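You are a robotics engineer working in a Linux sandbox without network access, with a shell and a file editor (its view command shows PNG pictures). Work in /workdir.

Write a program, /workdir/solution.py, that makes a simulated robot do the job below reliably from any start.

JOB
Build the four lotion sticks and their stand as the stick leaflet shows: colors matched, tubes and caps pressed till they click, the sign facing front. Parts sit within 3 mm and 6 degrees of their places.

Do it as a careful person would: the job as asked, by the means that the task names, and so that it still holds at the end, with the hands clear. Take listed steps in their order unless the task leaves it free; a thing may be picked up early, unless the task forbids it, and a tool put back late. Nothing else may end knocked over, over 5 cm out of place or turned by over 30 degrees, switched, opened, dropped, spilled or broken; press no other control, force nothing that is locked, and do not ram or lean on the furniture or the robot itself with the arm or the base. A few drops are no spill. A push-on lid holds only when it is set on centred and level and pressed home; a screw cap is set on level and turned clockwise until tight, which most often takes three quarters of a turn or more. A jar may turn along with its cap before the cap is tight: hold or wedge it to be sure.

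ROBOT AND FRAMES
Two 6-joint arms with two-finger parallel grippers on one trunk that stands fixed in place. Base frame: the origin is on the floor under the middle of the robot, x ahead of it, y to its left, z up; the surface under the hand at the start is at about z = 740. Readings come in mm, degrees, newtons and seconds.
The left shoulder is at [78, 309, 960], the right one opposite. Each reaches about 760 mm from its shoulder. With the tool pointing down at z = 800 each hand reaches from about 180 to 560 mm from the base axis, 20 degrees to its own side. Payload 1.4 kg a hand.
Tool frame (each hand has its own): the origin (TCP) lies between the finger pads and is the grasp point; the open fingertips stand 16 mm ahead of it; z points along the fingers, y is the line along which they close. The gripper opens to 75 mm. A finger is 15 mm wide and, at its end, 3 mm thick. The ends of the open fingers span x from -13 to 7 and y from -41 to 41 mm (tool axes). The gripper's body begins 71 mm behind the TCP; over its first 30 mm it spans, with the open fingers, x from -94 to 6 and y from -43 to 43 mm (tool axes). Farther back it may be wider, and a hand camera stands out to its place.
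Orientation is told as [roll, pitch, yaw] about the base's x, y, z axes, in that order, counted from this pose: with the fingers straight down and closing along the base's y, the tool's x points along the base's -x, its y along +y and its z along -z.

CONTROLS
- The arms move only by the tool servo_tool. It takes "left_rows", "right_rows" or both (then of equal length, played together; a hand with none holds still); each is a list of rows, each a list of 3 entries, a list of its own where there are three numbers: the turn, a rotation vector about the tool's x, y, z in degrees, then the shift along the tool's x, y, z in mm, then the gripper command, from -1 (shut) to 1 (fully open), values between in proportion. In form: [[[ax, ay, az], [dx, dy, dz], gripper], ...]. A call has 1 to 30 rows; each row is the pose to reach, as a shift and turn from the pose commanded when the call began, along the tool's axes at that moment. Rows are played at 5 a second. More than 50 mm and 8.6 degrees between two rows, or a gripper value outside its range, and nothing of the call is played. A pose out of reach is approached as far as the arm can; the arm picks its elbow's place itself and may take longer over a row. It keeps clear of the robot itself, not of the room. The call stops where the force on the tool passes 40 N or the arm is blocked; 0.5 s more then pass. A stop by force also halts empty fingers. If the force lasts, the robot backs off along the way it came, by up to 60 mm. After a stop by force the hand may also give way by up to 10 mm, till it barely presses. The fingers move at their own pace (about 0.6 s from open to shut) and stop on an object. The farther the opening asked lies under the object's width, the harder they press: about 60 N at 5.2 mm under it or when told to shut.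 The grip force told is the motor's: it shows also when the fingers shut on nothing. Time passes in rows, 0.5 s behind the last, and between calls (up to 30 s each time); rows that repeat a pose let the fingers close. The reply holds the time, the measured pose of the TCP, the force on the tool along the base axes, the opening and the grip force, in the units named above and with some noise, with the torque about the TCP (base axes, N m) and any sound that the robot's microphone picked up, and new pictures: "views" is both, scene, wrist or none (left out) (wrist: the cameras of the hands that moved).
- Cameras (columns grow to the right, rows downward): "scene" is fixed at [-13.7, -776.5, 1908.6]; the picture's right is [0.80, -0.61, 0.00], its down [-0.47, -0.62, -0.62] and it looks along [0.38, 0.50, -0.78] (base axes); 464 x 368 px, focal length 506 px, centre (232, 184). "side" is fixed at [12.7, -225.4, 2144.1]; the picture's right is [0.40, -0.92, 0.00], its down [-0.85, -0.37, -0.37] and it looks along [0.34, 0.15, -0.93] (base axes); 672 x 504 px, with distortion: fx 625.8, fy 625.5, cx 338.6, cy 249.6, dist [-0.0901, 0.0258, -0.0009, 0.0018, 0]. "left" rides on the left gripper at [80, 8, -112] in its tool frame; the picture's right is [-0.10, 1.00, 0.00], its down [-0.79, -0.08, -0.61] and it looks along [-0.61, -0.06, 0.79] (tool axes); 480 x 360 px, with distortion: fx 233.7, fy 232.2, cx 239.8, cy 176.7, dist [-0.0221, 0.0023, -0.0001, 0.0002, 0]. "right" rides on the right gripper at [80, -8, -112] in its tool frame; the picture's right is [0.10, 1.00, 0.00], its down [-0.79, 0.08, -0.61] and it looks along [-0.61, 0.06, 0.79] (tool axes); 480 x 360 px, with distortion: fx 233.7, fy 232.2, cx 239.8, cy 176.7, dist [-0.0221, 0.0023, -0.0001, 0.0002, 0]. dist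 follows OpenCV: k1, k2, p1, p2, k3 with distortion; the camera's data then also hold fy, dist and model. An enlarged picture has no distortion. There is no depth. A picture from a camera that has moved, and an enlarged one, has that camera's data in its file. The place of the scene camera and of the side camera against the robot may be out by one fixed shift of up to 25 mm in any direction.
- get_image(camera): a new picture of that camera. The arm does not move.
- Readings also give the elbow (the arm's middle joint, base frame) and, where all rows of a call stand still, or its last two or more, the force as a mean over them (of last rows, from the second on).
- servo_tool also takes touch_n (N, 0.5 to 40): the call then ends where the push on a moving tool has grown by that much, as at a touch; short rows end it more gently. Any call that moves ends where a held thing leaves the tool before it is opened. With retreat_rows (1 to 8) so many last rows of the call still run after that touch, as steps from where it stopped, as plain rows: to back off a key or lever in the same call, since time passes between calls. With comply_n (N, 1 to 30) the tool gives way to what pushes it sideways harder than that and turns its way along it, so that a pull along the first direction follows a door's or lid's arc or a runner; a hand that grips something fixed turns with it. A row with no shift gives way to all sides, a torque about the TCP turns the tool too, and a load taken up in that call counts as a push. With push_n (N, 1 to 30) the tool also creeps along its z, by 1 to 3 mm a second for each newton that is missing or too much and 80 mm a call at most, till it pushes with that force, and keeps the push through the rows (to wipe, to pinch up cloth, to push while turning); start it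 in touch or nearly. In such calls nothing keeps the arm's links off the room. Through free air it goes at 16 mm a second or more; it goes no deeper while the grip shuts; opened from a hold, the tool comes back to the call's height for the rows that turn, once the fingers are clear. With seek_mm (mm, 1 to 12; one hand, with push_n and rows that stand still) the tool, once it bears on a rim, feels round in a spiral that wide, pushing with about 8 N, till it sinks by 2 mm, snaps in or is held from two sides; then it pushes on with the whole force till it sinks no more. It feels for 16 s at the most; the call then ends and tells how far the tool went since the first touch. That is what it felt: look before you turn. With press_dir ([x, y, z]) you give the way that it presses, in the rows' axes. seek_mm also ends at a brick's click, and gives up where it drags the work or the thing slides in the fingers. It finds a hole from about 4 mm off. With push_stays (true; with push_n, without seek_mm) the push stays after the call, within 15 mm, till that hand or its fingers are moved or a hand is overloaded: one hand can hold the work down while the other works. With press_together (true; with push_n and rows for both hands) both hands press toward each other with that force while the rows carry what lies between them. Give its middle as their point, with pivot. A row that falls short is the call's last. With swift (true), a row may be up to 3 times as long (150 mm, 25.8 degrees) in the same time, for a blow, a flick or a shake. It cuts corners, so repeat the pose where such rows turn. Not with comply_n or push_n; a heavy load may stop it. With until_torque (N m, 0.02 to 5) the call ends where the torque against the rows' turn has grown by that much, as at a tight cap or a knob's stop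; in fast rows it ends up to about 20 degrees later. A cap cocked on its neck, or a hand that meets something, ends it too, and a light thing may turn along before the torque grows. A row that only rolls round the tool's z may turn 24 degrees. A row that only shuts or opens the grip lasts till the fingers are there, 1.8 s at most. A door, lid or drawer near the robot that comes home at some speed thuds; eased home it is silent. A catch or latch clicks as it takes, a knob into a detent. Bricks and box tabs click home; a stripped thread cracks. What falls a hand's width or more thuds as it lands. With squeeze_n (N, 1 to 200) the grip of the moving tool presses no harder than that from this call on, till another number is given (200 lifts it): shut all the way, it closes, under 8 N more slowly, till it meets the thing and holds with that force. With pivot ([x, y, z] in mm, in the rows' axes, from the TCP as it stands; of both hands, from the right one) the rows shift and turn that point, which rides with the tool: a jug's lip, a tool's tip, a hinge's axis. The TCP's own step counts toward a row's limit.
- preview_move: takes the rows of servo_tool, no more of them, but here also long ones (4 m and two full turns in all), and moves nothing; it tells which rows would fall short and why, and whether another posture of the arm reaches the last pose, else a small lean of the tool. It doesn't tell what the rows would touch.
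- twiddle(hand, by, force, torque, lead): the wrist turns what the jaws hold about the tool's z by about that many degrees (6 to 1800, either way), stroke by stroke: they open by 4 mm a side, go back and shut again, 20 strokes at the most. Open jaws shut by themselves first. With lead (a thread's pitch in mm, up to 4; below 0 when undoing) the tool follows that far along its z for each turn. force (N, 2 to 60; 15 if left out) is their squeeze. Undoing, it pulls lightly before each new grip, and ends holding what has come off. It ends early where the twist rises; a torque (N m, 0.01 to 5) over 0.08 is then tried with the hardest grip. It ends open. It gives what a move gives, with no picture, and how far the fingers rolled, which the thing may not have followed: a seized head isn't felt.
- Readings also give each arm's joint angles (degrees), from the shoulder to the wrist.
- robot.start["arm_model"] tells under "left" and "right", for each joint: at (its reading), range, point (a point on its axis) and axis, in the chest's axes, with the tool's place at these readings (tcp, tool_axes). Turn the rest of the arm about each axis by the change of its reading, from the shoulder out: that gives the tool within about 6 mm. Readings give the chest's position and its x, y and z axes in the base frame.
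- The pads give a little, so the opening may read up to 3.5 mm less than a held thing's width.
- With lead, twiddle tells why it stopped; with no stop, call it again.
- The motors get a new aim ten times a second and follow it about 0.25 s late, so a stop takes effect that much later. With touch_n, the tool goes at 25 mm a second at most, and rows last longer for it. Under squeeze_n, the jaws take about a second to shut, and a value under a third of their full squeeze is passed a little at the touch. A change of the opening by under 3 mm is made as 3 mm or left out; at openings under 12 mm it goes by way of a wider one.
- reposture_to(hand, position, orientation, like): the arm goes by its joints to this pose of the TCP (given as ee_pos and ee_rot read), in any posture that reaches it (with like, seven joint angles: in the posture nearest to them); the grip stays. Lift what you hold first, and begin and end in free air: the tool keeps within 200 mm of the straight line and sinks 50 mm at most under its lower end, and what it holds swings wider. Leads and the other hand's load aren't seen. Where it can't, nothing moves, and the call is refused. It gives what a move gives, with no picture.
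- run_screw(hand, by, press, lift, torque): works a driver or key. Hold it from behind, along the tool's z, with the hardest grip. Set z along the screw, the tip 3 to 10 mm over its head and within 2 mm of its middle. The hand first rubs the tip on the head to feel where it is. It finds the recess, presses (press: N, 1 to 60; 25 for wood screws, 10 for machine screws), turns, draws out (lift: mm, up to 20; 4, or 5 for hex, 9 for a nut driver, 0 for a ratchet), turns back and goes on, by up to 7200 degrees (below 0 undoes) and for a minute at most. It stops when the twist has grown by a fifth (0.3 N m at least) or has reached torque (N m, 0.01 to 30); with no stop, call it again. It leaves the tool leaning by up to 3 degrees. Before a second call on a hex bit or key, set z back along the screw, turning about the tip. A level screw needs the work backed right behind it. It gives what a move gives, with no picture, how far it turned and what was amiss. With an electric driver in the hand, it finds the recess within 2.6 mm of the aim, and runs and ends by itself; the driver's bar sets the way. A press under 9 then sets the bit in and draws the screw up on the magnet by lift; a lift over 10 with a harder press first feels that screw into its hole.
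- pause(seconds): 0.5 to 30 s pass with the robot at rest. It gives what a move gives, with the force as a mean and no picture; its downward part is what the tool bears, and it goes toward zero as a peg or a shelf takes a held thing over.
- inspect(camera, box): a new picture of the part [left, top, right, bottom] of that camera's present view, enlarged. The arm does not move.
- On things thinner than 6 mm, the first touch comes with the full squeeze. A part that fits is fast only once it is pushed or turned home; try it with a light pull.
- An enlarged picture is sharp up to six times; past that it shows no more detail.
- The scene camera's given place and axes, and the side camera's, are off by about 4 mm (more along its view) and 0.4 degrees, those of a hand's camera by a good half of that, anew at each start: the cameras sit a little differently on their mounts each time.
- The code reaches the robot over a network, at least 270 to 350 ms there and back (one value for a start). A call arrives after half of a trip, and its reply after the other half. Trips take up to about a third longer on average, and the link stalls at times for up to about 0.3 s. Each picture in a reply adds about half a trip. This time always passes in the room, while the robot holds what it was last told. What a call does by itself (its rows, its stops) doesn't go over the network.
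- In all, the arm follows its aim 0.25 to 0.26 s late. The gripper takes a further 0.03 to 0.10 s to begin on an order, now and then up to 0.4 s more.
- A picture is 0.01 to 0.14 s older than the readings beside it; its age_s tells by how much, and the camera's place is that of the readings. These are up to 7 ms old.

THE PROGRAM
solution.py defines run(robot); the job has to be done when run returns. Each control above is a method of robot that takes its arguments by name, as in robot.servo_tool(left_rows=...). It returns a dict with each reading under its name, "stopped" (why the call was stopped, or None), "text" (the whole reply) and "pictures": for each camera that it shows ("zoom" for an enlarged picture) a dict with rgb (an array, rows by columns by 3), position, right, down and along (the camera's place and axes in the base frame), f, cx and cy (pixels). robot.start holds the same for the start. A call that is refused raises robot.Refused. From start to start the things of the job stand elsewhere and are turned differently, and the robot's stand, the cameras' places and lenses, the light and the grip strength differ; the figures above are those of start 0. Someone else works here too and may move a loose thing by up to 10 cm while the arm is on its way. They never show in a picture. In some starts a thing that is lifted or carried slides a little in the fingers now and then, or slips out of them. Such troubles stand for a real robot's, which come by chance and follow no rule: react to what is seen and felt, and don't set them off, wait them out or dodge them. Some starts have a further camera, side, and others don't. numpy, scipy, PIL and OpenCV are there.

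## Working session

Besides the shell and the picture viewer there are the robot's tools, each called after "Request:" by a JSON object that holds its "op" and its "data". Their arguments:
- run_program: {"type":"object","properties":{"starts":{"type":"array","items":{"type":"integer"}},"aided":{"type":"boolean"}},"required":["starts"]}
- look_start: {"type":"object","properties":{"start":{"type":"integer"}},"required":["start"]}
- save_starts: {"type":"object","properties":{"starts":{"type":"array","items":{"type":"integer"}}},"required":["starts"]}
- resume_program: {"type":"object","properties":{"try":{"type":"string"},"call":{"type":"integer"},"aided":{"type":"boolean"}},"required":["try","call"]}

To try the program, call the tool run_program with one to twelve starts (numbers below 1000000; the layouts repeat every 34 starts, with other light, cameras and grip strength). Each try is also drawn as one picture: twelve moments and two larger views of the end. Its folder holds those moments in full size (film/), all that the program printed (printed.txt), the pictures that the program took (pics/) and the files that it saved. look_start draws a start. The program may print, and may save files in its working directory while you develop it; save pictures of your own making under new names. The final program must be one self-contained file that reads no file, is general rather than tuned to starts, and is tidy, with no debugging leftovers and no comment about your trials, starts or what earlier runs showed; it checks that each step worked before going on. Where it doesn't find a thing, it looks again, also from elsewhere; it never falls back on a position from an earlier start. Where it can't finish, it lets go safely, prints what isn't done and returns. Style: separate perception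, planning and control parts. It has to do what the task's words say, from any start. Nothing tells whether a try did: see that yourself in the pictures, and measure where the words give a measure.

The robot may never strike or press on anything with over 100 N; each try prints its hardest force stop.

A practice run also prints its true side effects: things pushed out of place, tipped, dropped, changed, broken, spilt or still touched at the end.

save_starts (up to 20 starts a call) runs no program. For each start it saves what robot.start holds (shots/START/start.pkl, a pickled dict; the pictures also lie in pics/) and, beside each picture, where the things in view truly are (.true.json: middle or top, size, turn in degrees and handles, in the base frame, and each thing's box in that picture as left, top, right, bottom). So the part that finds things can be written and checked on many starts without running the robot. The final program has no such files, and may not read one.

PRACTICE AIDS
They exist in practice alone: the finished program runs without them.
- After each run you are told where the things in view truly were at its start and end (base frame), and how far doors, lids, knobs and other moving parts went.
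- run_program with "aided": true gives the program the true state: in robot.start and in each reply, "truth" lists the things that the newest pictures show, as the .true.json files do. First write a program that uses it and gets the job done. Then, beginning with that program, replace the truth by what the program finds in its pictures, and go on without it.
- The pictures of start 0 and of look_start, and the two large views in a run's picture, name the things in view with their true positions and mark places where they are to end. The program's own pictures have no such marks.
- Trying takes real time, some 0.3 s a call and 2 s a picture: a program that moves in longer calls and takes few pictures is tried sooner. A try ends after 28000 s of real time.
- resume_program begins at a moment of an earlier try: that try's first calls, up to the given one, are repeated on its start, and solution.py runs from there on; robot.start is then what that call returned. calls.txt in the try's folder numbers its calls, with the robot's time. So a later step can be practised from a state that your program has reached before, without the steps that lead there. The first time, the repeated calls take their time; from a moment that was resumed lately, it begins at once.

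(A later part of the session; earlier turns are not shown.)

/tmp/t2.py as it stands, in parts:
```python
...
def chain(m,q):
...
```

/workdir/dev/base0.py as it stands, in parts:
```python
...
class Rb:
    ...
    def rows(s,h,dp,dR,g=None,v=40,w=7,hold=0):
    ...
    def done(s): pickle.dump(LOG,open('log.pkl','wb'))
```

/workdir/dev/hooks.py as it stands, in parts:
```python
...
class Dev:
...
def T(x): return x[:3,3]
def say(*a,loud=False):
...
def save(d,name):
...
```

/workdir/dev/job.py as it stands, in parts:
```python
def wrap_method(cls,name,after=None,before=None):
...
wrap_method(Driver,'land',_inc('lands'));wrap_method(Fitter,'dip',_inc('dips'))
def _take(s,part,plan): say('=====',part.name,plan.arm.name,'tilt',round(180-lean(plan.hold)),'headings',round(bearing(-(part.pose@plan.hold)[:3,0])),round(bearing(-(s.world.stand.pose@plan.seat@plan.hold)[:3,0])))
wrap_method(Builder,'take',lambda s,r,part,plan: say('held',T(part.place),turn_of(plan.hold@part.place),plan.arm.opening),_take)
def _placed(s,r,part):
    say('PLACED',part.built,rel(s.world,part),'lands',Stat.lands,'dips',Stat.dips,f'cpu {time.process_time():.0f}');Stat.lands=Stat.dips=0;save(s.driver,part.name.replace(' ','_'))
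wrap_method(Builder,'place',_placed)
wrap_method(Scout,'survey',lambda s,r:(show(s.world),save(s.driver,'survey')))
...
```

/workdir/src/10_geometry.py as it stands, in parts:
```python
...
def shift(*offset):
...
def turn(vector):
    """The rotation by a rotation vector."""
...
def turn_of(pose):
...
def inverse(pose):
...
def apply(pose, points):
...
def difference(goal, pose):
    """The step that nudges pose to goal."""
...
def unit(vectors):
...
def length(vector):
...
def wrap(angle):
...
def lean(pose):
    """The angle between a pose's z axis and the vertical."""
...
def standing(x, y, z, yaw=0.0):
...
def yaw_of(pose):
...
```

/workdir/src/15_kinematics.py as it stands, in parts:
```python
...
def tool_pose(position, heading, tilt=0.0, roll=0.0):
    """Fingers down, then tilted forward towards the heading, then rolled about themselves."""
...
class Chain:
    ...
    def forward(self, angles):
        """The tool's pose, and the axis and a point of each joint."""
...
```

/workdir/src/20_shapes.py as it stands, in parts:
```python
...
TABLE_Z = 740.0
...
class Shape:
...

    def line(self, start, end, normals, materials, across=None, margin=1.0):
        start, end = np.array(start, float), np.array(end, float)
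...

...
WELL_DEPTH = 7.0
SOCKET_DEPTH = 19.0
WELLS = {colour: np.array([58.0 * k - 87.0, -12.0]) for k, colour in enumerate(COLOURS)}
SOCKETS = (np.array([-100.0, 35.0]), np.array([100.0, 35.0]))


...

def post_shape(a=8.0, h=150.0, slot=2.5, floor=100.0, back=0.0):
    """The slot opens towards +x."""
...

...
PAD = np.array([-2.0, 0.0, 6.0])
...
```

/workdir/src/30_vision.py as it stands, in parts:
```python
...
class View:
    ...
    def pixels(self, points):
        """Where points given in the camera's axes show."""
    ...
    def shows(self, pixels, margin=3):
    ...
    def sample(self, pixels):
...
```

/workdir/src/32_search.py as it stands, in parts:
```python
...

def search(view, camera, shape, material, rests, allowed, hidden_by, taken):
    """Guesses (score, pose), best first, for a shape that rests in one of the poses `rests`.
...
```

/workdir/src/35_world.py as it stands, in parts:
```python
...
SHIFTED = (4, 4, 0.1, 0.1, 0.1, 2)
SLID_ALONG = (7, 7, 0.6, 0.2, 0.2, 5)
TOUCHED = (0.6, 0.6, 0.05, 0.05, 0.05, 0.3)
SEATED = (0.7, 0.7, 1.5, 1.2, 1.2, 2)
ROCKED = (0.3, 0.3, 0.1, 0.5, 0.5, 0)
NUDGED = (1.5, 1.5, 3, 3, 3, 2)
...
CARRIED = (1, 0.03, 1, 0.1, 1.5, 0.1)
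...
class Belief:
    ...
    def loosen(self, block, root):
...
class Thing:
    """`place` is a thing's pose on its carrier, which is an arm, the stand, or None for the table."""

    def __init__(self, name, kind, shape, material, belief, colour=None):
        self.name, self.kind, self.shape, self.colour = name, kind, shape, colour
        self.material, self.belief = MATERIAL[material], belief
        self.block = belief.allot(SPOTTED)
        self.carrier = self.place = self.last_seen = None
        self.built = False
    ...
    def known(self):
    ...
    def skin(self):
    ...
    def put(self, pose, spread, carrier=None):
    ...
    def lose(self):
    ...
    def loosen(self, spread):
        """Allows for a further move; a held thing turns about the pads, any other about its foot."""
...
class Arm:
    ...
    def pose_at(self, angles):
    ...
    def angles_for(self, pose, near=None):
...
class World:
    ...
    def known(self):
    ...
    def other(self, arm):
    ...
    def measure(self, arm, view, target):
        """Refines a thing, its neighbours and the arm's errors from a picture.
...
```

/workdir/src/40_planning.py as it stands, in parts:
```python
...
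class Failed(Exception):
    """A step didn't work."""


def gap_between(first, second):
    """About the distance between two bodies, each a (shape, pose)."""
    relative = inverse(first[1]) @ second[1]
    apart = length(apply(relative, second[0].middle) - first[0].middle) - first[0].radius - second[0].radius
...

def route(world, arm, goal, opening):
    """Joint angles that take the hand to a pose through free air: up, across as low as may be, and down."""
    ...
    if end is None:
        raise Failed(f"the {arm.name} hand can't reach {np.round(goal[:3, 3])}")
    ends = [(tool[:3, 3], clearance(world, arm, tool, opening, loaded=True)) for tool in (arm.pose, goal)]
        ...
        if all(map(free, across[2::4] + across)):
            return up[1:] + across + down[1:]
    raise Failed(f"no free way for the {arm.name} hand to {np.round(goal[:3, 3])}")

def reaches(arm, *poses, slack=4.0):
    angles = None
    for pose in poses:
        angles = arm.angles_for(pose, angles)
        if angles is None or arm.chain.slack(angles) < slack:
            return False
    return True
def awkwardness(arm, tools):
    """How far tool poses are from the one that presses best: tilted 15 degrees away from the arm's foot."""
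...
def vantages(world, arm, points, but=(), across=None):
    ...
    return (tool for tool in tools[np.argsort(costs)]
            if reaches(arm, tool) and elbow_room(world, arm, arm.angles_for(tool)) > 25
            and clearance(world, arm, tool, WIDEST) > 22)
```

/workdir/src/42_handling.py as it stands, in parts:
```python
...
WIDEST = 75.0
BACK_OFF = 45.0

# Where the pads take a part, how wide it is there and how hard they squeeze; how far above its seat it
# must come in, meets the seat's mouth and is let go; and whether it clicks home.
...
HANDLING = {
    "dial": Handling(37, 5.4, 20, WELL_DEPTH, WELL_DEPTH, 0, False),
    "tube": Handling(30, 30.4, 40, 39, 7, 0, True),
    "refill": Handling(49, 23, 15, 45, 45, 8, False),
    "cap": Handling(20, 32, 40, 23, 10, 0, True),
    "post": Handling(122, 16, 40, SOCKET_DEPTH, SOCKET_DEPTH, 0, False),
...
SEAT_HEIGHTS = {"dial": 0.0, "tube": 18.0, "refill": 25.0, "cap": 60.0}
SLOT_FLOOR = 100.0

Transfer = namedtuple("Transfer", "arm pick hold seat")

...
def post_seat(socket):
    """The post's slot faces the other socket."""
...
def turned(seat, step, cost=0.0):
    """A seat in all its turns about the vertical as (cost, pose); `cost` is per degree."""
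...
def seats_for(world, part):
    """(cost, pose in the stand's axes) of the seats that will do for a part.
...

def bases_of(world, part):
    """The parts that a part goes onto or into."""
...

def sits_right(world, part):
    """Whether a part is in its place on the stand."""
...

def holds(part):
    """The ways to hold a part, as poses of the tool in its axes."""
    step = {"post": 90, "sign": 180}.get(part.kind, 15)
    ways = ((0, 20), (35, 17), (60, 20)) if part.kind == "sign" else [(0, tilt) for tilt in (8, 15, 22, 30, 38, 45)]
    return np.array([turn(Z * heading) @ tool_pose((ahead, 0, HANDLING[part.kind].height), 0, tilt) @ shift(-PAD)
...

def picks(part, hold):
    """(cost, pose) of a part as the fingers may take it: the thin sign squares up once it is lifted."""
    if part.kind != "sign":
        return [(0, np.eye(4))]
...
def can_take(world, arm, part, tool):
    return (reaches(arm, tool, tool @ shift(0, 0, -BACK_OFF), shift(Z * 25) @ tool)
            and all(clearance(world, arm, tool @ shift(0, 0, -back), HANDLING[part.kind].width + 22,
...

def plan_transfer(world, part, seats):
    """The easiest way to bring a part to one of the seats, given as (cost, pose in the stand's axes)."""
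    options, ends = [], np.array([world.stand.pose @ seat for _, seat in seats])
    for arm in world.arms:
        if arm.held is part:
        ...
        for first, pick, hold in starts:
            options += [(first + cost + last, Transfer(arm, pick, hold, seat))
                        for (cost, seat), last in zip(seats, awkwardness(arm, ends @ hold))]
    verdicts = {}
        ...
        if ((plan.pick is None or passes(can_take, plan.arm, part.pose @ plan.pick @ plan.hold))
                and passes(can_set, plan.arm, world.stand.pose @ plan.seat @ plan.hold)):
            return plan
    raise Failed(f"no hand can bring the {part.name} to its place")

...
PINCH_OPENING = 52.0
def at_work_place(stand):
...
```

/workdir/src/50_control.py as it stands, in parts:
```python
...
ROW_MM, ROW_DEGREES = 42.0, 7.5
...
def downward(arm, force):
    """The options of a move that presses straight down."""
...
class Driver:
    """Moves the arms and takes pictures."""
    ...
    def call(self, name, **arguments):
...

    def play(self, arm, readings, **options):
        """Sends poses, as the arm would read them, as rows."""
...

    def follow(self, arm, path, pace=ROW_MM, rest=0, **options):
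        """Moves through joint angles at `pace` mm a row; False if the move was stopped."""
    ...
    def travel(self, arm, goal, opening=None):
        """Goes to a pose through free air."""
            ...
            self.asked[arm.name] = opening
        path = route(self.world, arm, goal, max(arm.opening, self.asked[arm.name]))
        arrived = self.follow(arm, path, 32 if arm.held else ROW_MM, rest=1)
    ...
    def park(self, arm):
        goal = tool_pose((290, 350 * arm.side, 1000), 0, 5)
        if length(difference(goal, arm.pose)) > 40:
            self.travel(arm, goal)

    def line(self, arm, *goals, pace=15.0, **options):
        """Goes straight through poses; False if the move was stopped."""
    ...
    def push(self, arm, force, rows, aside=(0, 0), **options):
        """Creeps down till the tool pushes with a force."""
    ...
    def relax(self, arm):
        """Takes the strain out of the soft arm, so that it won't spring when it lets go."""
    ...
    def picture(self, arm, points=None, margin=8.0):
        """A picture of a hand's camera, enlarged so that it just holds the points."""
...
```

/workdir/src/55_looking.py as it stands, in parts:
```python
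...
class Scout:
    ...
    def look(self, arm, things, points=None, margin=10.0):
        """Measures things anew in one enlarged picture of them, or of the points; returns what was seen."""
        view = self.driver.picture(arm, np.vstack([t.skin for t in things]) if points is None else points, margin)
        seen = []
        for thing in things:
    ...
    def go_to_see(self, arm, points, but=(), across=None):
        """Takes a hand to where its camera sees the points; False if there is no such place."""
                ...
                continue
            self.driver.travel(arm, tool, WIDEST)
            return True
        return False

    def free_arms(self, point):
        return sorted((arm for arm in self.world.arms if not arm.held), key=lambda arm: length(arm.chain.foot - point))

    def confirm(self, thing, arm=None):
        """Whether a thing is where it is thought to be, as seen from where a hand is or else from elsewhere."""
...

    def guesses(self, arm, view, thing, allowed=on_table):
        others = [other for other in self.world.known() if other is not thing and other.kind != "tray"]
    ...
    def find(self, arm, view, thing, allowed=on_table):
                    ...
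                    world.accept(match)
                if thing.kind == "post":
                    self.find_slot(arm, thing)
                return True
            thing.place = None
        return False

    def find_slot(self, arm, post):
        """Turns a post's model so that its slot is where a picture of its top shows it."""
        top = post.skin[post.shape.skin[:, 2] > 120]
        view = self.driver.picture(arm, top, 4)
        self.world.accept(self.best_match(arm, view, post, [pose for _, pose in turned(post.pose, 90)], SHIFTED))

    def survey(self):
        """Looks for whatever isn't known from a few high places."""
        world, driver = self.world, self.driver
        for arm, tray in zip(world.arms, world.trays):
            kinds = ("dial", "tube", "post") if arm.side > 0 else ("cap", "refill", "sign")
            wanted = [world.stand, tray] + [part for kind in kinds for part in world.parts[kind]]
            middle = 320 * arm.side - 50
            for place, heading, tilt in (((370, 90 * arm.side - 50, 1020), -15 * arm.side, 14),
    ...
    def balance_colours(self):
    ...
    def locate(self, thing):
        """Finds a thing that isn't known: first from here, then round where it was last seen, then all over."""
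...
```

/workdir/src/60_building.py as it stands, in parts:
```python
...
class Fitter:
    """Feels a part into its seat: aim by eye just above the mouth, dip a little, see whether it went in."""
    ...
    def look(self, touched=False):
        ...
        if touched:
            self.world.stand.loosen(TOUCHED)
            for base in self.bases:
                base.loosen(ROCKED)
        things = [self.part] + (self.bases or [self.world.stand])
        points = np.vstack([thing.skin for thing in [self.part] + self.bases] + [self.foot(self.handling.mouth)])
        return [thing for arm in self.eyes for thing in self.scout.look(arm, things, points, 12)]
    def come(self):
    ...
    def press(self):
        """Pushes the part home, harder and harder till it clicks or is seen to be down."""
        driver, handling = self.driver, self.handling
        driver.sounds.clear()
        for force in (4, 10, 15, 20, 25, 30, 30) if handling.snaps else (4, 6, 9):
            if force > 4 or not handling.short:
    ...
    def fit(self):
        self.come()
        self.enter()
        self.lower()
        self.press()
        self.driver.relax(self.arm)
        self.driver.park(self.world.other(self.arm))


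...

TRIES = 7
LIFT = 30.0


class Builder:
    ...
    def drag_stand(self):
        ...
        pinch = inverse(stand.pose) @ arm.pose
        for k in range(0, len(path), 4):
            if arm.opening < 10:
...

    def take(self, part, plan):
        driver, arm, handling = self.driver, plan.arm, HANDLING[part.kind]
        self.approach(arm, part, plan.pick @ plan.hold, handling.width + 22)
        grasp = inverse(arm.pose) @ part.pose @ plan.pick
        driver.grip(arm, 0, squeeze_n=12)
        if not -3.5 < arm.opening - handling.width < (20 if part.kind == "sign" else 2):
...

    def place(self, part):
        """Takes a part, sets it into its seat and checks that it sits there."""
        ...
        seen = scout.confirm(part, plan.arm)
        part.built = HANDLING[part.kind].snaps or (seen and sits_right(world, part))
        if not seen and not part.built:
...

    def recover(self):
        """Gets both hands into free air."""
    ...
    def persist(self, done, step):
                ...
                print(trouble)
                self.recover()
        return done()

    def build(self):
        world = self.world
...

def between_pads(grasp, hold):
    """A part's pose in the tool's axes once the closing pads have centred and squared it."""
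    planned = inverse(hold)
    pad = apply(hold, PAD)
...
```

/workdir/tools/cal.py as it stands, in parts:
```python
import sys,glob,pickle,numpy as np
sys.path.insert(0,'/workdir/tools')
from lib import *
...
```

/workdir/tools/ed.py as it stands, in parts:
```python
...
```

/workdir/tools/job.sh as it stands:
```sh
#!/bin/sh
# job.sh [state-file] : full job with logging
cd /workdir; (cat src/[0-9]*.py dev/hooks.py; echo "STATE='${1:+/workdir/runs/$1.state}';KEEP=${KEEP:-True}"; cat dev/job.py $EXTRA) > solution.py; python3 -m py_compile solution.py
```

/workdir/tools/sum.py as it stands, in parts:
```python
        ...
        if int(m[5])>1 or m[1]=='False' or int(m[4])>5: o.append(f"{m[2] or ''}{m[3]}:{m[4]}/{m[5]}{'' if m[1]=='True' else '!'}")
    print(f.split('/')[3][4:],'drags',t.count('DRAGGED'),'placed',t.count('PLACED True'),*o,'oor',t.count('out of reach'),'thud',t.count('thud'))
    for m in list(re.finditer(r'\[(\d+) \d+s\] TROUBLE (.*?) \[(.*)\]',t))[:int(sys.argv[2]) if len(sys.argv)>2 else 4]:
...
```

```bash
cd /workdir && cat > /tmp/p1.py <<'E'
import sys;sys.path.insert(0,'/workdir/tools')
from ed import *
# world
sub('src/35_world.py',"ROCKED = (0.3, 0.3, 0.1, 0.5, 0.5, 0)","UPRIGHT = (0.3, 0.3, 0.2, 0.1, 0.1, 1)\nROCKED = (0.3, 0.3, 0.1, 0.7, 0.7, 0)")
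sub('src/35_world.py','''    """`place` is a thing's pose on its carrier, which is an arm, the stand, or None for the table."""
''','''    """`place` is a thing's pose on its carrier, which is an arm, the stand, or None for the table.

    `seat` is the pose on the stand at which a part was let go.
    """
''')
sub('src/35_world.py',"self.carrier = self.place = self.last_seen = None","self.carrier = self.place = self.seat = self.last_seen = None")
# vision: slot
sub('src/32_search.py','''def search(view''','''def slot_shade(view, pose):
    """How bright a post's top is, against beside it, where a pose in the camera's axes has the slot."""
    spots = apply(pose, [[(x, y + side, POST_HEIGHT) for x in (3, 4.5, 6) for y in (-0.8, 0, 0.8)]
                         for side in (0, -5.3, 5.3)])
    if unit(-spots[0, 0]) @ pose[:3, 2] < 0.2 or not view.shows(view.pixels(spots)).all():
        return 1.0
    slot, *beside = view.sample(view.pixels(spots)).mean((1, 2)) + 1
    return slot / min(beside)


def search(view''')
sub('src/20_shapes.py',"SOCKET_DEPTH = 19.0\n","SOCKET_DEPTH = 19.0\nPOST_HEIGHT = 150.0\nSLOT_FLOOR = 100.0\n")
sub('src/20_shapes.py',"h=150.0, slot=2.5, floor=100.0","h=POST_HEIGHT, slot=2.5, floor=SLOT_FLOOR")
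sub('src/42_handling.py',"SLOT_FLOOR = 100.0\n","")
# planning
sub('src/40_planning.py','''    """A step didn't work."""
''','''    """A step didn't work."""


class NoWay(Failed):
    """A hand can't get to a pose."""
''')
cut('src/40_planning.py','def route(','    ends = ','''def routes(world, arm, goal, opening):
    """Paths of joint angles that take the hand to a pose through free air: up, across as low as may be, and down."""
    end = arm.angles_for(goal)
    if end is None:
        return
''')
cut('src/40_planning.py','            return up[1:] + across','\n\ndef reaches','            yield up[1:] + across + down[1:]\n')
sub('src/40_planning.py',"arm.angles_for(tool)) > 25","arm.angles_for(tool)) > 40")
# handling
cut('src/42_handling.py','def sits_right','def holds','''def sits_right(part, pose):
    """Whether a part is down in a seat at this pose."""
    miss = apply(inverse(pose), part.middle) - part.shape.middle
    return length(miss[:2]) < 3 and -8 < miss[2] < 3 and lean(part.pose) < 5


def free_spots(world):
    """(cost, pose) of places on the bare table for a part, best where both hands reach."""
    taken = cKDTree(np.vstack([thing.skin[:, :2] for thing in world.known() if thing.carrier not in world.arms]))
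    spots = [np.array([x, y]) for x in range(230, 600, 60) for y in range(-435, 436, 60)]
    return [(0.1 * length(spot - (470, -15)), pose) for spot in spots if taken.query(spot)[0] > 50
            for _, pose in turned(standing(*spot, TABLE_Z), 30)]


''')
cut('src/42_handling.py','    ways = ((0, 20)','\n\ndef picks','''    tilts = (22,) if part.kind == "sign" else (8, 15, 22, 30, 38, 45)
    return np.array([turn(Z * heading) @ tool_pose(Z * HANDLING[part.kind].height, 0, tilt) @ shift(-PAD)
                     for heading in range(0, 360, step) for tilt in tilts])
''')
sub('src/42_handling.py',"BACK_OFF = 45.0\n","BACK_OFF = 45.0\nLIFT = 40.0\n")
sub('src/42_handling.py',"shift(Z * 25) @ tool","shift(Z * LIFT) @ tool")
sub('src/42_handling.py','"arm pick hold seat"','"arm pick hold end"')
cut('src/42_handling.py','def plan_transfer','    for arm in world.arms','''def plan_transfer(world, part, goals):
    """The easiest way to bring a part to one of the goals, given as (cost, pose), or None."""
    options, ends = [], np.array([end for _, end in goals])
''')
sub('src/42_handling.py','''Transfer(arm, pick, hold, seat))
                        for (cost, seat), last in zip(seats, awkwardness(arm, ends @ hold))]''','''Transfer(arm, pick, hold, end))
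                        for (cost, end), last in zip(goals, awkwardness(arm, ends @ hold))]''')
sub('src/42_handling.py','''world.stand.pose @ plan.seat @ plan.hold)):
            return plan
    raise Failed(f"no hand can bring the {part.name} to its place")''','''plan.end @ plan.hold)):
            return plan
    return None''')
# control
cut('src/50_control.py','    def play(','    def follow','''    def rows(self, arm, readings):
        """Poses, as the arm would read them, as the argument of a move."""
        back, grip = inverse(arm.reading), 2 * self.asked[arm.name] / WIDEST - 1
        return {f"{arm.name}_rows": [[turn_of(back @ pose).tolist(), (back @ pose)[:3, 3].tolist(), grip]
                                     for pose in readings]}

    def play(self, arm, readings, **options):
        return self.call("servo_tool", **self.rows(arm, readings), **options)

    def allows(self, arm, path):
        """Whether the robot finds a path of joint angles clear of itself."""
        readings = [arm.chain.forward(angles)[0] for angles in path[::-(1 + len(path) // 30)][::-1]]
        return "would meet" not in self.robot.preview_move(**self.rows(arm, readings))["text"]

''')
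cut('src/50_control.py','        path = route(','    def line','''        paths = itertools.islice(routes(self.world, arm, goal, max(arm.opening, self.asked[arm.name])), 12)
        path = next((path for path in paths if self.allows(arm, path)), None)
        if path is None:
            raise NoWay(f"the {arm.name} hand has no free way to {np.round(goal[:3, 3])}")
        arrived = self.follow(arm, path, 32 if arm.held else ROW_MM, rest=1)
        if not arrived or length(difference(goal, arm.pose)) > 25:
            raise NoWay(f"the {arm.name} hand was stopped on its way")

    def park(self, arm, first=True):
        """Takes a hand out of the way; the other one goes before it if it is shut in."""
        goal = tool_pose((290, 350 * arm.side, 1000), 0, 5)
        try:
            if length(difference(goal, arm.pose)) > 40:
                self.travel(arm, goal)
        except NoWay:
            if not first:
                raise
            self.park(self.world.other(arm), False)
            self.park(arm, False)

''')
sub('src/50_control.py','''raise Failed(f"the {arm.name} hand can't reach''','''raise NoWay(f"the {arm.name} hand can't reach''',0)
# looking
cut('src/55_looking.py','            try:\n                route(','        return False','''            try:
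                self.driver.travel(arm, tool, WIDEST)
                return True
            except NoWay:
                continue
''')
cut('src/55_looking.py','    def confirm','    def guesses','''    def confirm(self, thing, eyes=(), test=lambda: True):
        """Whether a thing is about where it is thought to be and passes a test.

        The hands `eyes` look from where they are; if that leaves a doubt, the free ones look from elsewhere.
        """
        if thing in [seen for arm in eyes for seen in self.look(arm, [thing], margin=20)] and test():
            return True
        for arm in self.free_arms(thing.middle):
            self.driver.park(self.world.other(arm))
            if self.go_to_see(arm, thing.skin, [thing]) and thing in self.look(arm, [thing], margin=20) and test():
                return True
        return False

''')
cut('src/55_looking.py','                if thing.kind == "post":','            thing.place = None','''                if thing.kind != "post" or self.find_slot(arm, thing):
                    return True
''')
cut('src/55_looking.py','    def find_slot','    def survey','''    def find_slot(self, arm, post):
        """Turns a post's model so that its slot is where a picture of its top shows it; False if none does."""
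        view = self.driver.picture(arm, post.skin[post.shape.skin[:, 2] > 100], 6)
        if post not in self.world.measure(arm, view, post):
            return False
        places = [place for _, place in turned(post.place, 90)]
        shades = [slot_shade(view, inverse(arm.camera) @ pose) for _, pose in turned(post.pose, 90)]
        darkest, second = sorted(shades)[:2]
        if darkest < 0.7 * second:
            post.place = places[np.argmin(shades)]
        return darkest < 0.7 * second

''')
# building
sub('src/60_building.py','''            self.world.stand.loosen(TOUCHED)
            for base in self.bases:
                base.loosen(ROCKED)
''','''            stand.loosen(TOUCHED)
        for base in self.bases:
            base.put(stand.pose @ base.seat, UPRIGHT if base.kind == "post" else SEATED, stand)
            base.loosen(np.multiply(ROCKED, touched))
''')
sub('src/60_building.py','''returns what was seen."""
        self.part.loosen(''','''returns what was seen."""
        stand = self.world.stand
        self.part.loosen(''')
sub('src/60_building.py',"(self.bases or [self.world.stand])","(self.bases or [stand])")
sub('src/60_building.py','''        driver, handling = self.driver, self.handling
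        driver.sounds.clear()
''','''        driver, handling = self.driver, self.handling
''')
cut('src/60_building.py','        self.come()','\n\n# ====','''        self.come()
        self.driver.sounds.clear()
        self.enter()
        self.lower()
        self.press()
        self.driver.relax(self.arm)
''')
sub('src/60_building.py',"TRIES = 7\nLIFT = 30.0\n","TRIES = 5\n")
cut('src/60_building.py','        for k in range(0, len(path), 4)','    def take','''        for leg in [path[k:k + 4] for k in range(0, len(path), 4)] + [path[-1:]] * 4:
            if arm.opening < 10 or (len(leg) == 1 and length(difference(path[-1], stand.pose)) < 5):
                break
            driver.line(arm, *(pose @ pinch for pose in leg), pace=10, **downward(arm, 2))
            pose = arm.pose @ inverse(pinch)
            stand.put(standing(*pose[:2, 3], TABLE_Z, yaw_of(pose)), SLID_ALONG)
        driver.relax(arm)
        driver.grip(arm, PINCH_OPENING - 8)
        driver.line(arm, shift(Z * 60) @ arm.pose, rest=1)
        if not self.scout.confirm(stand, [arm]):
            stand.lose()
            raise Failed("the stand didn't follow the hand")

''')
sub('src/60_building.py','''    def take(self, part, plan):
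''','''    def take(self, part, plan):
        """Grips and lifts a part, unless the hand holds it already."""
        if plan.pick is None:
            return
''')
cut('src/60_building.py','    def place(self','    def recover','''    def set_aside(self, part):
        """Sets a part down on the bare table, from where it can be taken anew."""
        driver, plan = self.driver, plan_transfer(self.world, part, free_spots(self.world))
        if plan is None:
            raise Failed(f"no hand can move the {part.name}")
        arm = plan.arm
        self.take(part, plan)
        driver.park(self.world.other(arm))
        driver.travel(arm, shift(Z * LIFT) @ plan.end @ inverse(part.place))
        part.loosen(CARRIED)
        self.scout.look(arm, [part])
        driver.line(arm, shift(Z * 8) @ plan.end @ inverse(part.place), pace=8, rest=1)
        driver.push(arm, 3, 10)
        driver.relax(arm)
        self.release(arm, standing(*part.pose[:2, 3], TABLE_Z, yaw_of(part.pose)), SHIFTED)
        if not self.scout.confirm(part, [arm]):
            part.lose()

    def assemble(self, part, plan):
        """Takes a part, sets it into a seat and checks that it sits there."""
        scout, stand = self.scout, self.world.stand
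        seat = inverse(stand.pose) @ plan.end
        self.take(part, plan)
        fitter = Fitter(scout, part, seat)
        fitter.fit()
        part.seat, part.built = seat, HANDLING[part.kind].snaps
        self.release(plan.arm, fitter.target(), SEATED, stand)
        if scout.confirm(part, fitter.eyes, lambda: sits_right(part, stand.pose @ seat)):
            if part.kind == "post":
                scout.find_slot(plan.arm, part)
            part.built = part.kind != "post" or faces_inward(part)
        elif not part.built:
            if not scout.confirm(part):
                part.lose()
            raise Failed(f"the {part.name} isn't in its seat")

    def place(self, part):
        """Brings a part to its place, or else makes that possible."""
        world, stand = self.world, self.world.stand
        self.scout.locate(stand)
        self.scout.locate(part)
        plan = plan_transfer(world, part, [(cost, stand.pose @ seat) for cost, seat in seats_for(world, part)])
        if plan:
            self.assemble(part, plan)
        elif part.carrier in world.arms or at_work_place(stand):
            self.set_aside(part)
        else:
            self.drag_stand()

''')
sub('src/42_handling.py','def free_spots','''def faces_inward(post):
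    """Whether the slot of a post in its socket faces the other socket."""
    return abs(wrap(yaw_of(post.place) - yaw_of(post_seat(post.place[:2, 3])))) < 45


def free_spots''')
cut('src/60_building.py','    def build(self)','\n\ndef between_pads','''    def empty_hands(self):
        for arm in self.world.arms:
            self.persist(lambda: not arm.held, lambda: self.set_aside(arm.held))

    def build(self):
        """Goes through the leaflet's steps; a part that resists is tried again after the others of its kind."""
        world = self.world
        self.scout.balance_colours()
        self.scout.survey()
        self.persist(lambda: world.stand.known and at_work_place(world.stand), self.drag_stand)
        for parts in world.parts.values():
            for part in parts * 2:
                self.persist(lambda: part.built, lambda: self.place(part))
                self.empty_hands()
            if not all(part.built for part in parts):
                return

    def finish(self):
        for arm in self.world.arms:
            self.persist(lambda: is_parked(arm), lambda: self.driver.park(arm))
''')
sub('src/60_building.py',"                self.recover()\n        return done()\n","                self.recover()\n")
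sub('src/50_control.py','''        goal = tool_pose((290, 350 * arm.side, 1000), 0, 5)
        try:
            if length(difference(goal, arm.pose)) > 40:
                self.travel(arm, goal)
''','''        try:
            if not is_parked(arm):
                self.travel(arm, parking_pose(arm))
''')
sub('src/40_planning.py','def reaches(','''def parking_pose(arm):
    return tool_pose((290, 350 * arm.side, 1000), 0, 5)


def is_parked(arm):
    return length(difference(parking_pose(arm), arm.pose)) < 40


def reaches(''')
# dev
sub('dev/job.py',"def _take(s,part,plan): say(","def _take(s,part,plan): say(")
sub('dev/job.py',"(s.world.stand.pose@plan.seat@plan.hold)","(plan.end@plan.hold)")
sub('dev/job.py',"def _placed(s,r,part):","def _placed(s,r,part,plan):")
sub('dev/job.py',"wrap_method(Builder,'place',_placed)","""wrap_method(Builder,'assemble',_placed)
wrap_method(Builder,'set_aside',lambda s,r,part:(say('ASIDE done',part.name,part.known and T(part.pose)),save(s.driver,f'aside{Dev.calls}')),lambda s,part:say('ASIDE',part.name))
wrap_method(Scout,'find_slot',lambda s,r,arm,post:say('slot',post.name,r,round(yaw_of(post.place))))
_allows=Driver.allows
def allows(s,arm,path):
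    r=_allows(s,arm,path);Dev.calls+=1
    if not r: say('  PREVIEW refused',arm.name,T(arm.pose),T(arm.pose_at(path[-1])))
    return r
Driver.allows=allows""")
E
python3 /tmp/p1.py && grep -n "route(" src/*.py; sed -i "s/'oor',t.count('out of reach')/'oor',t.count('out of reach'),'prev',t.count('PREVIEW'),'aside',t.count('ASIDE done')/" tools/sum.py; tools/job.sh && python3 -m pyflakes solution.py 2>/dev/null | head; sed -n '/^def plan_transfer/,/^# ===/p' src/42_handling.py
```

```text
def plan_transfer(world, part, goals):
    """The easiest way to bring a part to one of the goals, given as (cost, pose), or None."""
    options, ends = [], np.array([end for _, end in goals])
    for arm in world.arms:
        if arm.held is part:
            starts = [(0, None, inverse(part.place))]
        elif part.carrier in world.arms:
            continue
        else:
            starts = [(cost + awkwardness(arm, part.pose @ pick @ hold), pick, hold)
                      for hold in holds(part) for cost, pick in picks(part, hold)]
        for first, pick, hold in starts:
            options += [(first + cost + last, Transfer(arm, pick, hold, end))
                        for (cost, end), last in zip(goals, awkwardness(arm, ends @ hold))]
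    verdicts = {}

    def passes(test, arm, tool):
        key = (test, arm, tuple(np.round(tool, 2).ravel()))
        if key not in verdicts:
            verdicts[key] = test(world, arm, part, tool)
        return verdicts[key]

    for _, plan in sorted(options, key=lambda option: option[0]):
        if ((plan.pick is None or passes(can_take, plan.arm, part.pose @ plan.pick @ plan.hold))
                and passes(can_set, plan.arm, plan.end @ plan.hold)):
            return plan
    return None


# ======================================================================================
```

```bash
cd /workdir && cat > /tmp/p2.py <<'E'
import sys;sys.path.insert(0,'/workdir/tools')
from ed import *
sub('src/35_world.py','''or None for the table.

    `seat` is the pose on the stand at which a part was let go.
    """
''','''or None for the table."""
''')
sub('src/35_world.py',"self.carrier = self.place = self.seat = self.last_seen = None","self.carrier = self.place = self.last_seen = None")
cut('src/42_handling.py','def faces_inward','def free_spots','')
sub('src/42_handling.py','def bases_of','''def home(world, part):
    """A part's place in the finished build, in the stand's axes."""
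    return min(seats_for(world, part), key=lambda option: option[0])[1]


def bases_of''')
sub('src/60_building.py',"stand.pose @ base.seat,","stand.pose @ home(self.world, base),")
sub('src/60_building.py',"part.seat, part.built = seat, HANDLING[part.kind].snaps","part.built = HANDLING[part.kind].snaps")
sub('src/60_building.py',"""part.kind != "post" or faces_inward(part)""","""part.kind != "post" or abs(difference(home(self.world, part), part.place)[5]) < 6""")
E
python3 /tmp/p2.py; tools/job.sh
```

```text
(no output)
```

Request:
{"op": "run_program", "data": {"starts": [0,4,8,10,11,13]}}

```text
start 0: the program ran to its end; ended at 2199 s after 1437 calls; force stops 0; side effects: none; picture: runs/026_start0/film.png
truly, at the start (base frame, mm): counter stand middle [567.0, -139.0, 755.0], turned -89.0 degrees; purple twist dial middle [489.0, 224.0, 772.0], turned -92.0 degrees; purple balm refill middle [556.0, -540.0, 774.0], turned -95.0 degrees; green twist dial middle [492.0, 356.0, 772.0], turned -92.0 degrees; green balm refill middle [567.0, -408.0, 774.0], turned -95.0 degrees; orange twist dial middle [487.0, 158.0, 772.0], turned -92.0 degrees; orange balm refill middle [562.0, -474.0, 774.0], turned -95.0 degrees; blue twist dial middle [491.0, 290.0, 772.0], turned -92.0 degrees; blue balm refill middle [573.0, -343.0, 774.0], turned -95.0 degrees; slotted post middle [661.0, 303.0, 820.0], turned -92.0 degrees; slotted post middle [658.0, 203.0, 820.0], turned -92.0 degrees; wooden sign middle [659.0, -449.0, 775.0], turned -95.0 degrees; purple tube middle [566.0, 288.0, 771.0], turned -92.0 degrees; purple cap middle [498.0, -336.0, 760.0], turned -95.0 degrees; green tube middle [562.0, 156.0, 771.0], turned -92.0 degrees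; green cap middle [487.0, -468.0, 760.0], turned -95.0 degrees
truly, at the end (base frame, mm): counter stand middle [290.0, -19.0, 755.0], turned -91.0 degrees; purple twist dial middle [280.0, 68.0, 790.0], turned -123.0 degrees; purple balm refill middle [281.0, 68.0, 817.0], turned 13.0 degrees; green twist dial middle [279.0, 10.0, 790.0], turned -151.0 degrees; green balm refill middle [279.0, 11.0, 817.0], turned -18.0 degrees; orange twist dial middle [278.0, -48.0, 790.0], turned -134.0 degrees; orange balm refill middle [278.0, -47.0, 817.0], turned -34.0 degrees; blue twist dial middle [278.0, -106.0, 790.0], turned -151.0 degrees; blue balm refill middle [278.0, -106.0, 817.0], turned -52.0 degrees; slotted post middle [324.0, -120.0, 826.0], turned 89.0 degrees; slotted post middle [326.0, 80.0, 826.0], turned -90.0 degrees; wooden sign middle [712.0, -457.0, 753.0], turned -91.0 degrees; purple tube middle [280.0, 68.0, 807.0], turned -89.0 degrees; purple cap middle [280.0, 68.0, 838.0], turned -41.0 degrees; green tube middle [279.0, 10.0, 807.0], turned -91.0 degrees; green cap middle [279.0, 10.0, 838.0], turned -19.0 degrees
the stand isn't where it was
the sign isn't in the fingers
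the sign is nowhere to be seen
the sign is nowhere to be seen
the sign is nowhere to be seen
the sign is nowhere to be seen
the sign is nowhere to be seen
the sign is nowhere to be seen
the sign is nowhere to be seen
the sign is nowhere to be seen
the sign isn't where it was
Not done: sign
1436 calls 2199s cpu 452

start 4: the program ran to its end; ended at 1194 s after 788 calls; force stops 0; side effects: none; picture: runs/026_start4/film.png
truly, at the start (base frame, mm): counter stand middle [484.0, 15.0, 755.0], turned -56.0 degrees; purple twist dial middle [467.0, 299.0, 772.0], turned -91.0 degrees; purple balm refill middle [547.0, -434.0, 774.0], turned -89.0 degrees; green twist dial middle [470.0, 431.0, 772.0], turned -91.0 degrees; green balm refill middle [544.0, -302.0, 774.0], turned -89.0 degrees; orange twist dial middle [465.0, 233.0, 772.0], turned -91.0 degrees; orange balm refill middle [546.0, -368.0, 774.0], turned -89.0 degrees; blue twist dial middle [468.0, 365.0, 772.0], turned -91.0 degrees; blue balm refill middle [542.0, -236.0, 774.0], turned -89.0 degrees; slotted post middle [639.0, 377.0, 820.0], turned -91.0 degrees; slotted post middle [636.0, 277.0, 820.0], turned -91.0 degrees; wooden sign middle [640.0, -333.0, 775.0], turned -89.0 degrees; purple tube middle [543.0, 363.0, 771.0], turned -91.0 degrees; purple cap middle [467.0, -238.0, 760.0], turned -89.0 degrees; green tube middle [540.0, 231.0, 771.0], turned -91.0 degrees; green cap middle [471.0, -370.0, 760.0], turned -89.0 degrees
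truly, at the end (base frame, mm): counter stand middle [281.0, -23.0, 755.0], turned -88.0 degrees; purple twist dial middle [267.0, 64.0, 790.0], turned -133.0 degrees; purple balm refill middle [267.0, 64.0, 817.0], turned -17.0 degrees; green twist dial middle [269.0, 6.0, 790.0], turned -166.0 degrees; green balm refill middle [270.0, 6.0, 817.0], turned -22.0 degrees; orange twist dial middle [271.0, -52.0, 790.0], turned -134.0 degrees; orange balm refill middle [271.0, -51.0, 817.0], turned -43.0 degrees; blue twist dial middle [273.0, -110.0, 790.0], turned -163.0 degrees; blue balm refill middle [272.0, -110.0, 817.0], turned -59.0 degrees; slotted post middle [320.0, -122.0, 826.0], turned 92.0 degrees; slotted post middle [313.0, 79.0, 826.0], turned -88.0 degrees; wooden sign middle [316.0, -20.0, 881.0], turned -88.0 degrees; purple tube middle [267.0, 64.0, 807.0], turned -87.0 degrees; purple cap middle [267.0, 64.0, 838.0], turned -41.0 degrees; green tube middle [269.0, 6.0, 807.0], turned -91.0 degrees; green cap middle [269.0, 6.0, 838.0], turned -27.0 degrees
All parts are in place.
788 calls 1194s cpu 152

start 8: the program ran to its end; ended at 2708 s after 1706 calls; force stops 0; side effects: none; picture: runs/026_start8/film.png
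truly, at the start (base frame, mm): counter stand middle [512.0, -122.0, 755.0], turned -112.0 degrees; purple twist dial middle [448.0, 189.0, 772.0], turned -86.0 degrees; purple balm refill middle [568.0, -536.0, 774.0], turned -89.0 degrees; green twist dial middle [440.0, 321.0, 772.0], turned -86.0 degrees; green balm refill middle [564.0, -404.0, 774.0], turned -89.0 degrees; orange twist dial middle [453.0, 123.0, 772.0], turned -86.0 degrees; orange balm refill middle [566.0, -470.0, 774.0], turned -89.0 degrees; blue twist dial middle [444.0, 255.0, 772.0], turned -86.0 degrees; blue balm refill middle [562.0, -338.0, 774.0], turned -89.0 degrees; slotted post middle [613.0, 283.0, 820.0], turned -86.0 degrees; slotted post middle [619.0, 183.0, 820.0], turned -86.0 degrees; wooden sign middle [660.0, -434.0, 775.0], turned -89.0 degrees; purple tube middle [519.0, 260.0, 771.0], turned -86.0 degrees; purple cap middle [487.0, -340.0, 760.0], turned -89.0 degrees; green tube middle [528.0, 128.0, 771.0], turned -86.0 degrees; green cap middle [491.0, -472.0, 760.0], turned -89.0 degrees
truly, at the end (base frame, mm): counter stand middle [305.0, -21.0, 755.0], turned -90.0 degrees; purple twist dial middle [294.0, 67.0, 790.0], turned -113.0 degrees; purple balm refill middle [294.0, 67.0, 817.0], turned -36.0 degrees; green twist dial middle [294.0, 9.0, 790.0], turned -132.0 degrees; green balm refill middle [294.0, 8.0, 817.0], turned -14.0 degrees; orange twist dial middle [294.0, -49.0, 790.0], turned -118.0 degrees; orange balm refill middle [294.0, -49.0, 817.0], turned -13.0 degrees; blue twist dial middle [294.0, -107.0, 790.0], turned -145.0 degrees; blue balm refill middle [293.0, -108.0, 817.0], turned -46.0 degrees; slotted post middle [340.0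, -120.0, 826.0], turned 91.0 degrees; slotted post middle [341.0, 79.0, 826.0], turned -89.0 degrees; wooden sign middle [645.0, -430.0, 757.0], turned -89.0 degrees; purple tube middle [294.0, 67.0, 807.0], turned -85.0 degrees; purple cap middle [294.0, 67.0, 838.0], turned -28.0 degrees; green tube middle [294.0, 9.0, 807.0], turned -89.0 degrees; green cap middle [294.0, 9.0, 838.0], turned -13.0 degrees
the purple refill doesn't go home
the purple refill doesn't go home
the purple refill doesn't go home
the purple refill doesn't go home
the purple refill doesn't go home
the orange refill doesn't go home
the orange refill doesn't go home
the orange refill doesn't go home
the orange refill doesn't go home
the orange refill doesn't go home
the sign isn't in the fingers
the sign is nowhere to be seen
the sign is nowhere to be seen
the sign is nowhere to be seen
the sign is nowhere to be seen
the sign is nowhere to be seen
the sign is nowhere to be seen
the sign is nowhere to be seen
the sign is nowhere to be seen
the sign is nowhere to be seen
Not done: sign
1705 calls 2707s cpu 573

start 10: the program ran to its end; ended at 1259 s after 843 calls; force stops 0; side effects: none; picture: runs/026_start10/film.png
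truly, at the start (base frame, mm): counter stand middle [478.0, -74.0, 755.0], turned -95.0 degrees; purple twist dial middle [463.0, 203.0, 772.0], turned -86.0 degrees; purple balm refill middle [520.0, -493.0, 774.0], turned -94.0 degrees; green twist dial middle [455.0, 335.0, 772.0], turned -86.0 degrees; green balm refill middle [530.0, -361.0, 774.0], turned -94.0 degrees; orange twist dial middle [467.0, 137.0, 772.0], turned -86.0 degrees; orange balm refill middle [525.0, -427.0, 774.0], turned -94.0 degrees; blue twist dial middle [459.0, 269.0, 772.0], turned -86.0 degrees; blue balm refill middle [535.0, -295.0, 774.0], turned -94.0 degrees; slotted post middle [627.0, 296.0, 820.0], turned -86.0 degrees; slotted post middle [634.0, 196.0, 820.0], turned -86.0 degrees; wooden sign middle [622.0, -401.0, 775.0], turned -94.0 degrees; purple tube middle [534.0, 273.0, 771.0], turned -86.0 degrees; purple cap middle [460.0, -290.0, 760.0], turned -94.0 degrees; green tube middle [542.0, 142.0, 771.0], turned -86.0 degrees; green cap middle [450.0, -421.0, 760.0], turned -94.0 degrees
truly, at the end (base frame, mm): counter stand middle [297.0, 5.0, 755.0], turned -92.0 degrees; purple twist dial middle [288.0, 93.0, 790.0], turned -118.0 degrees; purple balm refill middle [287.0, 93.0, 817.0], turned -2.0 degrees; green twist dial middle [286.0, 35.0, 790.0], turned -133.0 degrees; green balm refill middle [286.0, 35.0, 817.0], turned -22.0 degrees; orange twist dial middle [285.0, -23.0, 790.0], turned -134.0 degrees; orange balm refill middle [285.0, -23.0, 817.0], turned -34.0 degrees; blue twist dial middle [283.0, -81.0, 790.0], turned -146.0 degrees; blue balm refill middle [282.0, -81.0, 817.0], turned -45.0 degrees; slotted post middle [329.0, -96.0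, 826.0], turned 88.0 degrees; slotted post middle [335.0, 104.0, 826.0], turned -92.0 degrees; wooden sign middle [332.0, 4.0, 881.0], turned -92.0 degrees; purple tube middle [288.0, 93.0, 807.0], turned -92.0 degrees; purple cap middle [288.0, 93.0, 838.0], turned -36.0 degrees; green tube middle [286.0, 35.0, 807.0], turned -91.0 degrees; green cap middle [286.0, 35.0, 838.0], turned -20.0 degrees
the right hand can't reach [ 624. -405.  839.]
All parts are in place.
843 calls 1258s cpu 156

start 11: the program ran to its end; ended at 1174 s after 808 calls; force stops 0; side effects: none; picture: runs/026_start11/film.png
truly, at the start (base frame, mm): counter stand middle [479.0, -50.0, 755.0], turned -89.0 degrees; purple twist dial middle [474.0, 218.0, 772.0], turned -81.0 degrees; purple balm refill middle [553.0, -527.0, 774.0], turned -95.0 degrees; green twist dial middle [453.0, 348.0, 772.0], turned -81.0 degrees; green balm refill middle [564.0, -395.0, 774.0], turned -95.0 degrees; orange twist dial middle [484.0, 152.0, 772.0], turned -81.0 degrees; orange balm refill middle [558.0, -461.0, 774.0], turned -95.0 degrees; blue twist dial middle [463.0, 283.0, 772.0], turned -81.0 degrees; blue balm refill middle [570.0, -330.0, 774.0], turned -95.0 degrees; slotted post middle [629.0, 326.0, 820.0], turned -81.0 degrees; slotted post middle [644.0, 227.0, 820.0], turned -81.0 degrees; wooden sign middle [656.0, -437.0, 775.0], turned -95.0 degrees; purple tube middle [538.0, 294.0, 771.0], turned -81.0 degrees; purple cap middle [495.0, -323.0, 760.0], turned -95.0 degrees; green tube middle [558.0, 164.0, 771.0], turned -81.0 degrees; green cap middle [484.0, -455.0, 760.0], turned -95.0 degrees
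truly, at the end (base frame, mm): counter stand middle [306.0, -1.0, 755.0], turned -94.0 degrees; purple twist dial middle [301.0, 87.0, 790.0], turned -116.0 degrees; purple balm refill middle [301.0, 88.0, 817.0], turned -8.0 degrees; green twist dial middle [297.0, 30.0, 790.0], turned -129.0 degrees; green balm refill middle [297.0, 30.0, 817.0], turned -24.0 degrees; orange twist dial middle [294.0, -29.0, 790.0], turned -131.0 degrees; orange balm refill middle [293.0, -29.0, 817.0], turned -38.0 degrees; blue twist dial middle [290.0, -86.0, 790.0], turned -142.0 degrees; blue balm refill middle [289.0, -86.0, 817.0], turned -53.0 degrees; slotted post middle [336.0, -103.0, 826.0], turned 86.0 degrees; slotted post middle [348.0, 97.0, 826.0], turned -93.0 degrees; wooden sign middle [341.0, -2.0, 881.0], turned -93.0 degrees; purple tube middle [301.0, 87.0, 807.0], turned -94.0 degrees; purple cap middle [301.0, 87.0, 838.0], turned -39.0 degrees; green tube middle [297.0, 30.0, 807.0], turned -94.0 degrees; green cap middle [297.0, 30.0, 838.0], turned -24.0 degrees
All parts are in place.
808 calls 1174s cpu 144

start 13: the program ran to its end; ended at 1194 s after 832 calls; force stops 0; side effects: none; picture: runs/026_start13/film.png
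truly, at the start (base frame, mm): counter stand middle [586.0, 1.0, 755.0], turned -115.0 degrees; purple twist dial middle [503.0, 287.0, 772.0], turned -83.0 degrees; purple balm refill middle [540.0, -433.0, 774.0], turned -100.0 degrees; green twist dial middle [486.0, 418.0, 772.0], turned -83.0 degrees; green balm refill middle [563.0, -303.0, 774.0], turned -100.0 degrees; orange twist dial middle [512.0, 222.0, 772.0], turned -83.0 degrees; orange balm refill middle [552.0, -368.0, 774.0], turned -100.0 degrees; blue twist dial middle [495.0, 353.0, 772.0], turned -83.0 degrees; blue balm refill middle [574.0, -238.0, 774.0], turned -100.0 degrees; slotted post middle [661.0, 391.0, 820.0], turned -83.0 degrees; slotted post middle [674.0, 292.0, 820.0], turned -83.0 degrees; wooden sign middle [651.0, -352.0, 775.0], turned -100.0 degrees; purple tube middle [569.0, 362.0, 771.0], turned -83.0 degrees; purple cap middle [500.0, -225.0, 760.0], turned -100.0 degrees; green tube middle [586.0, 232.0, 771.0], turned -83.0 degrees; green cap middle [478.0, -355.0, 760.0], turned -100.0 degrees
truly, at the end (base frame, mm): counter stand middle [303.0, -4.0, 755.0], turned -87.0 degrees; purple twist dial middle [287.0, 82.0, 790.0], turned -124.0 degrees; purple balm refill middle [287.0, 82.0, 817.0], turned -19.0 degrees; green twist dial middle [290.0, 25.0, 790.0], turned -156.0 degrees; green balm refill middle [291.0, 25.0, 817.0], turned -50.0 degrees; orange twist dial middle [294.0, -34.0, 790.0], turned -125.0 degrees; orange balm refill middle [294.0, -34.0, 817.0], turned -42.0 degrees; blue twist dial middle [297.0, -92.0, 790.0], turned -139.0 degrees; blue balm refill middle [297.0, -93.0, 817.0], turned -52.0 degrees; slotted post middle [344.0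, -102.0, 826.0], turned 93.0 degrees; slotted post middle [333.0, 98.0, 826.0], turned -87.0 degrees; wooden sign middle [338.0, -2.0, 881.0], turned -87.0 degrees; purple tube middle [287.0, 82.0, 807.0], turned -87.0 degrees; purple cap middle [287.0, 82.0, 838.0], turned -52.0 degrees; green tube middle [290.0, 25.0, 807.0], turned -86.0 degrees; green cap middle [290.0, 25.0, 838.0], turned -36.0 degrees
All parts are in place.
832 calls 1194s cpu 155
```

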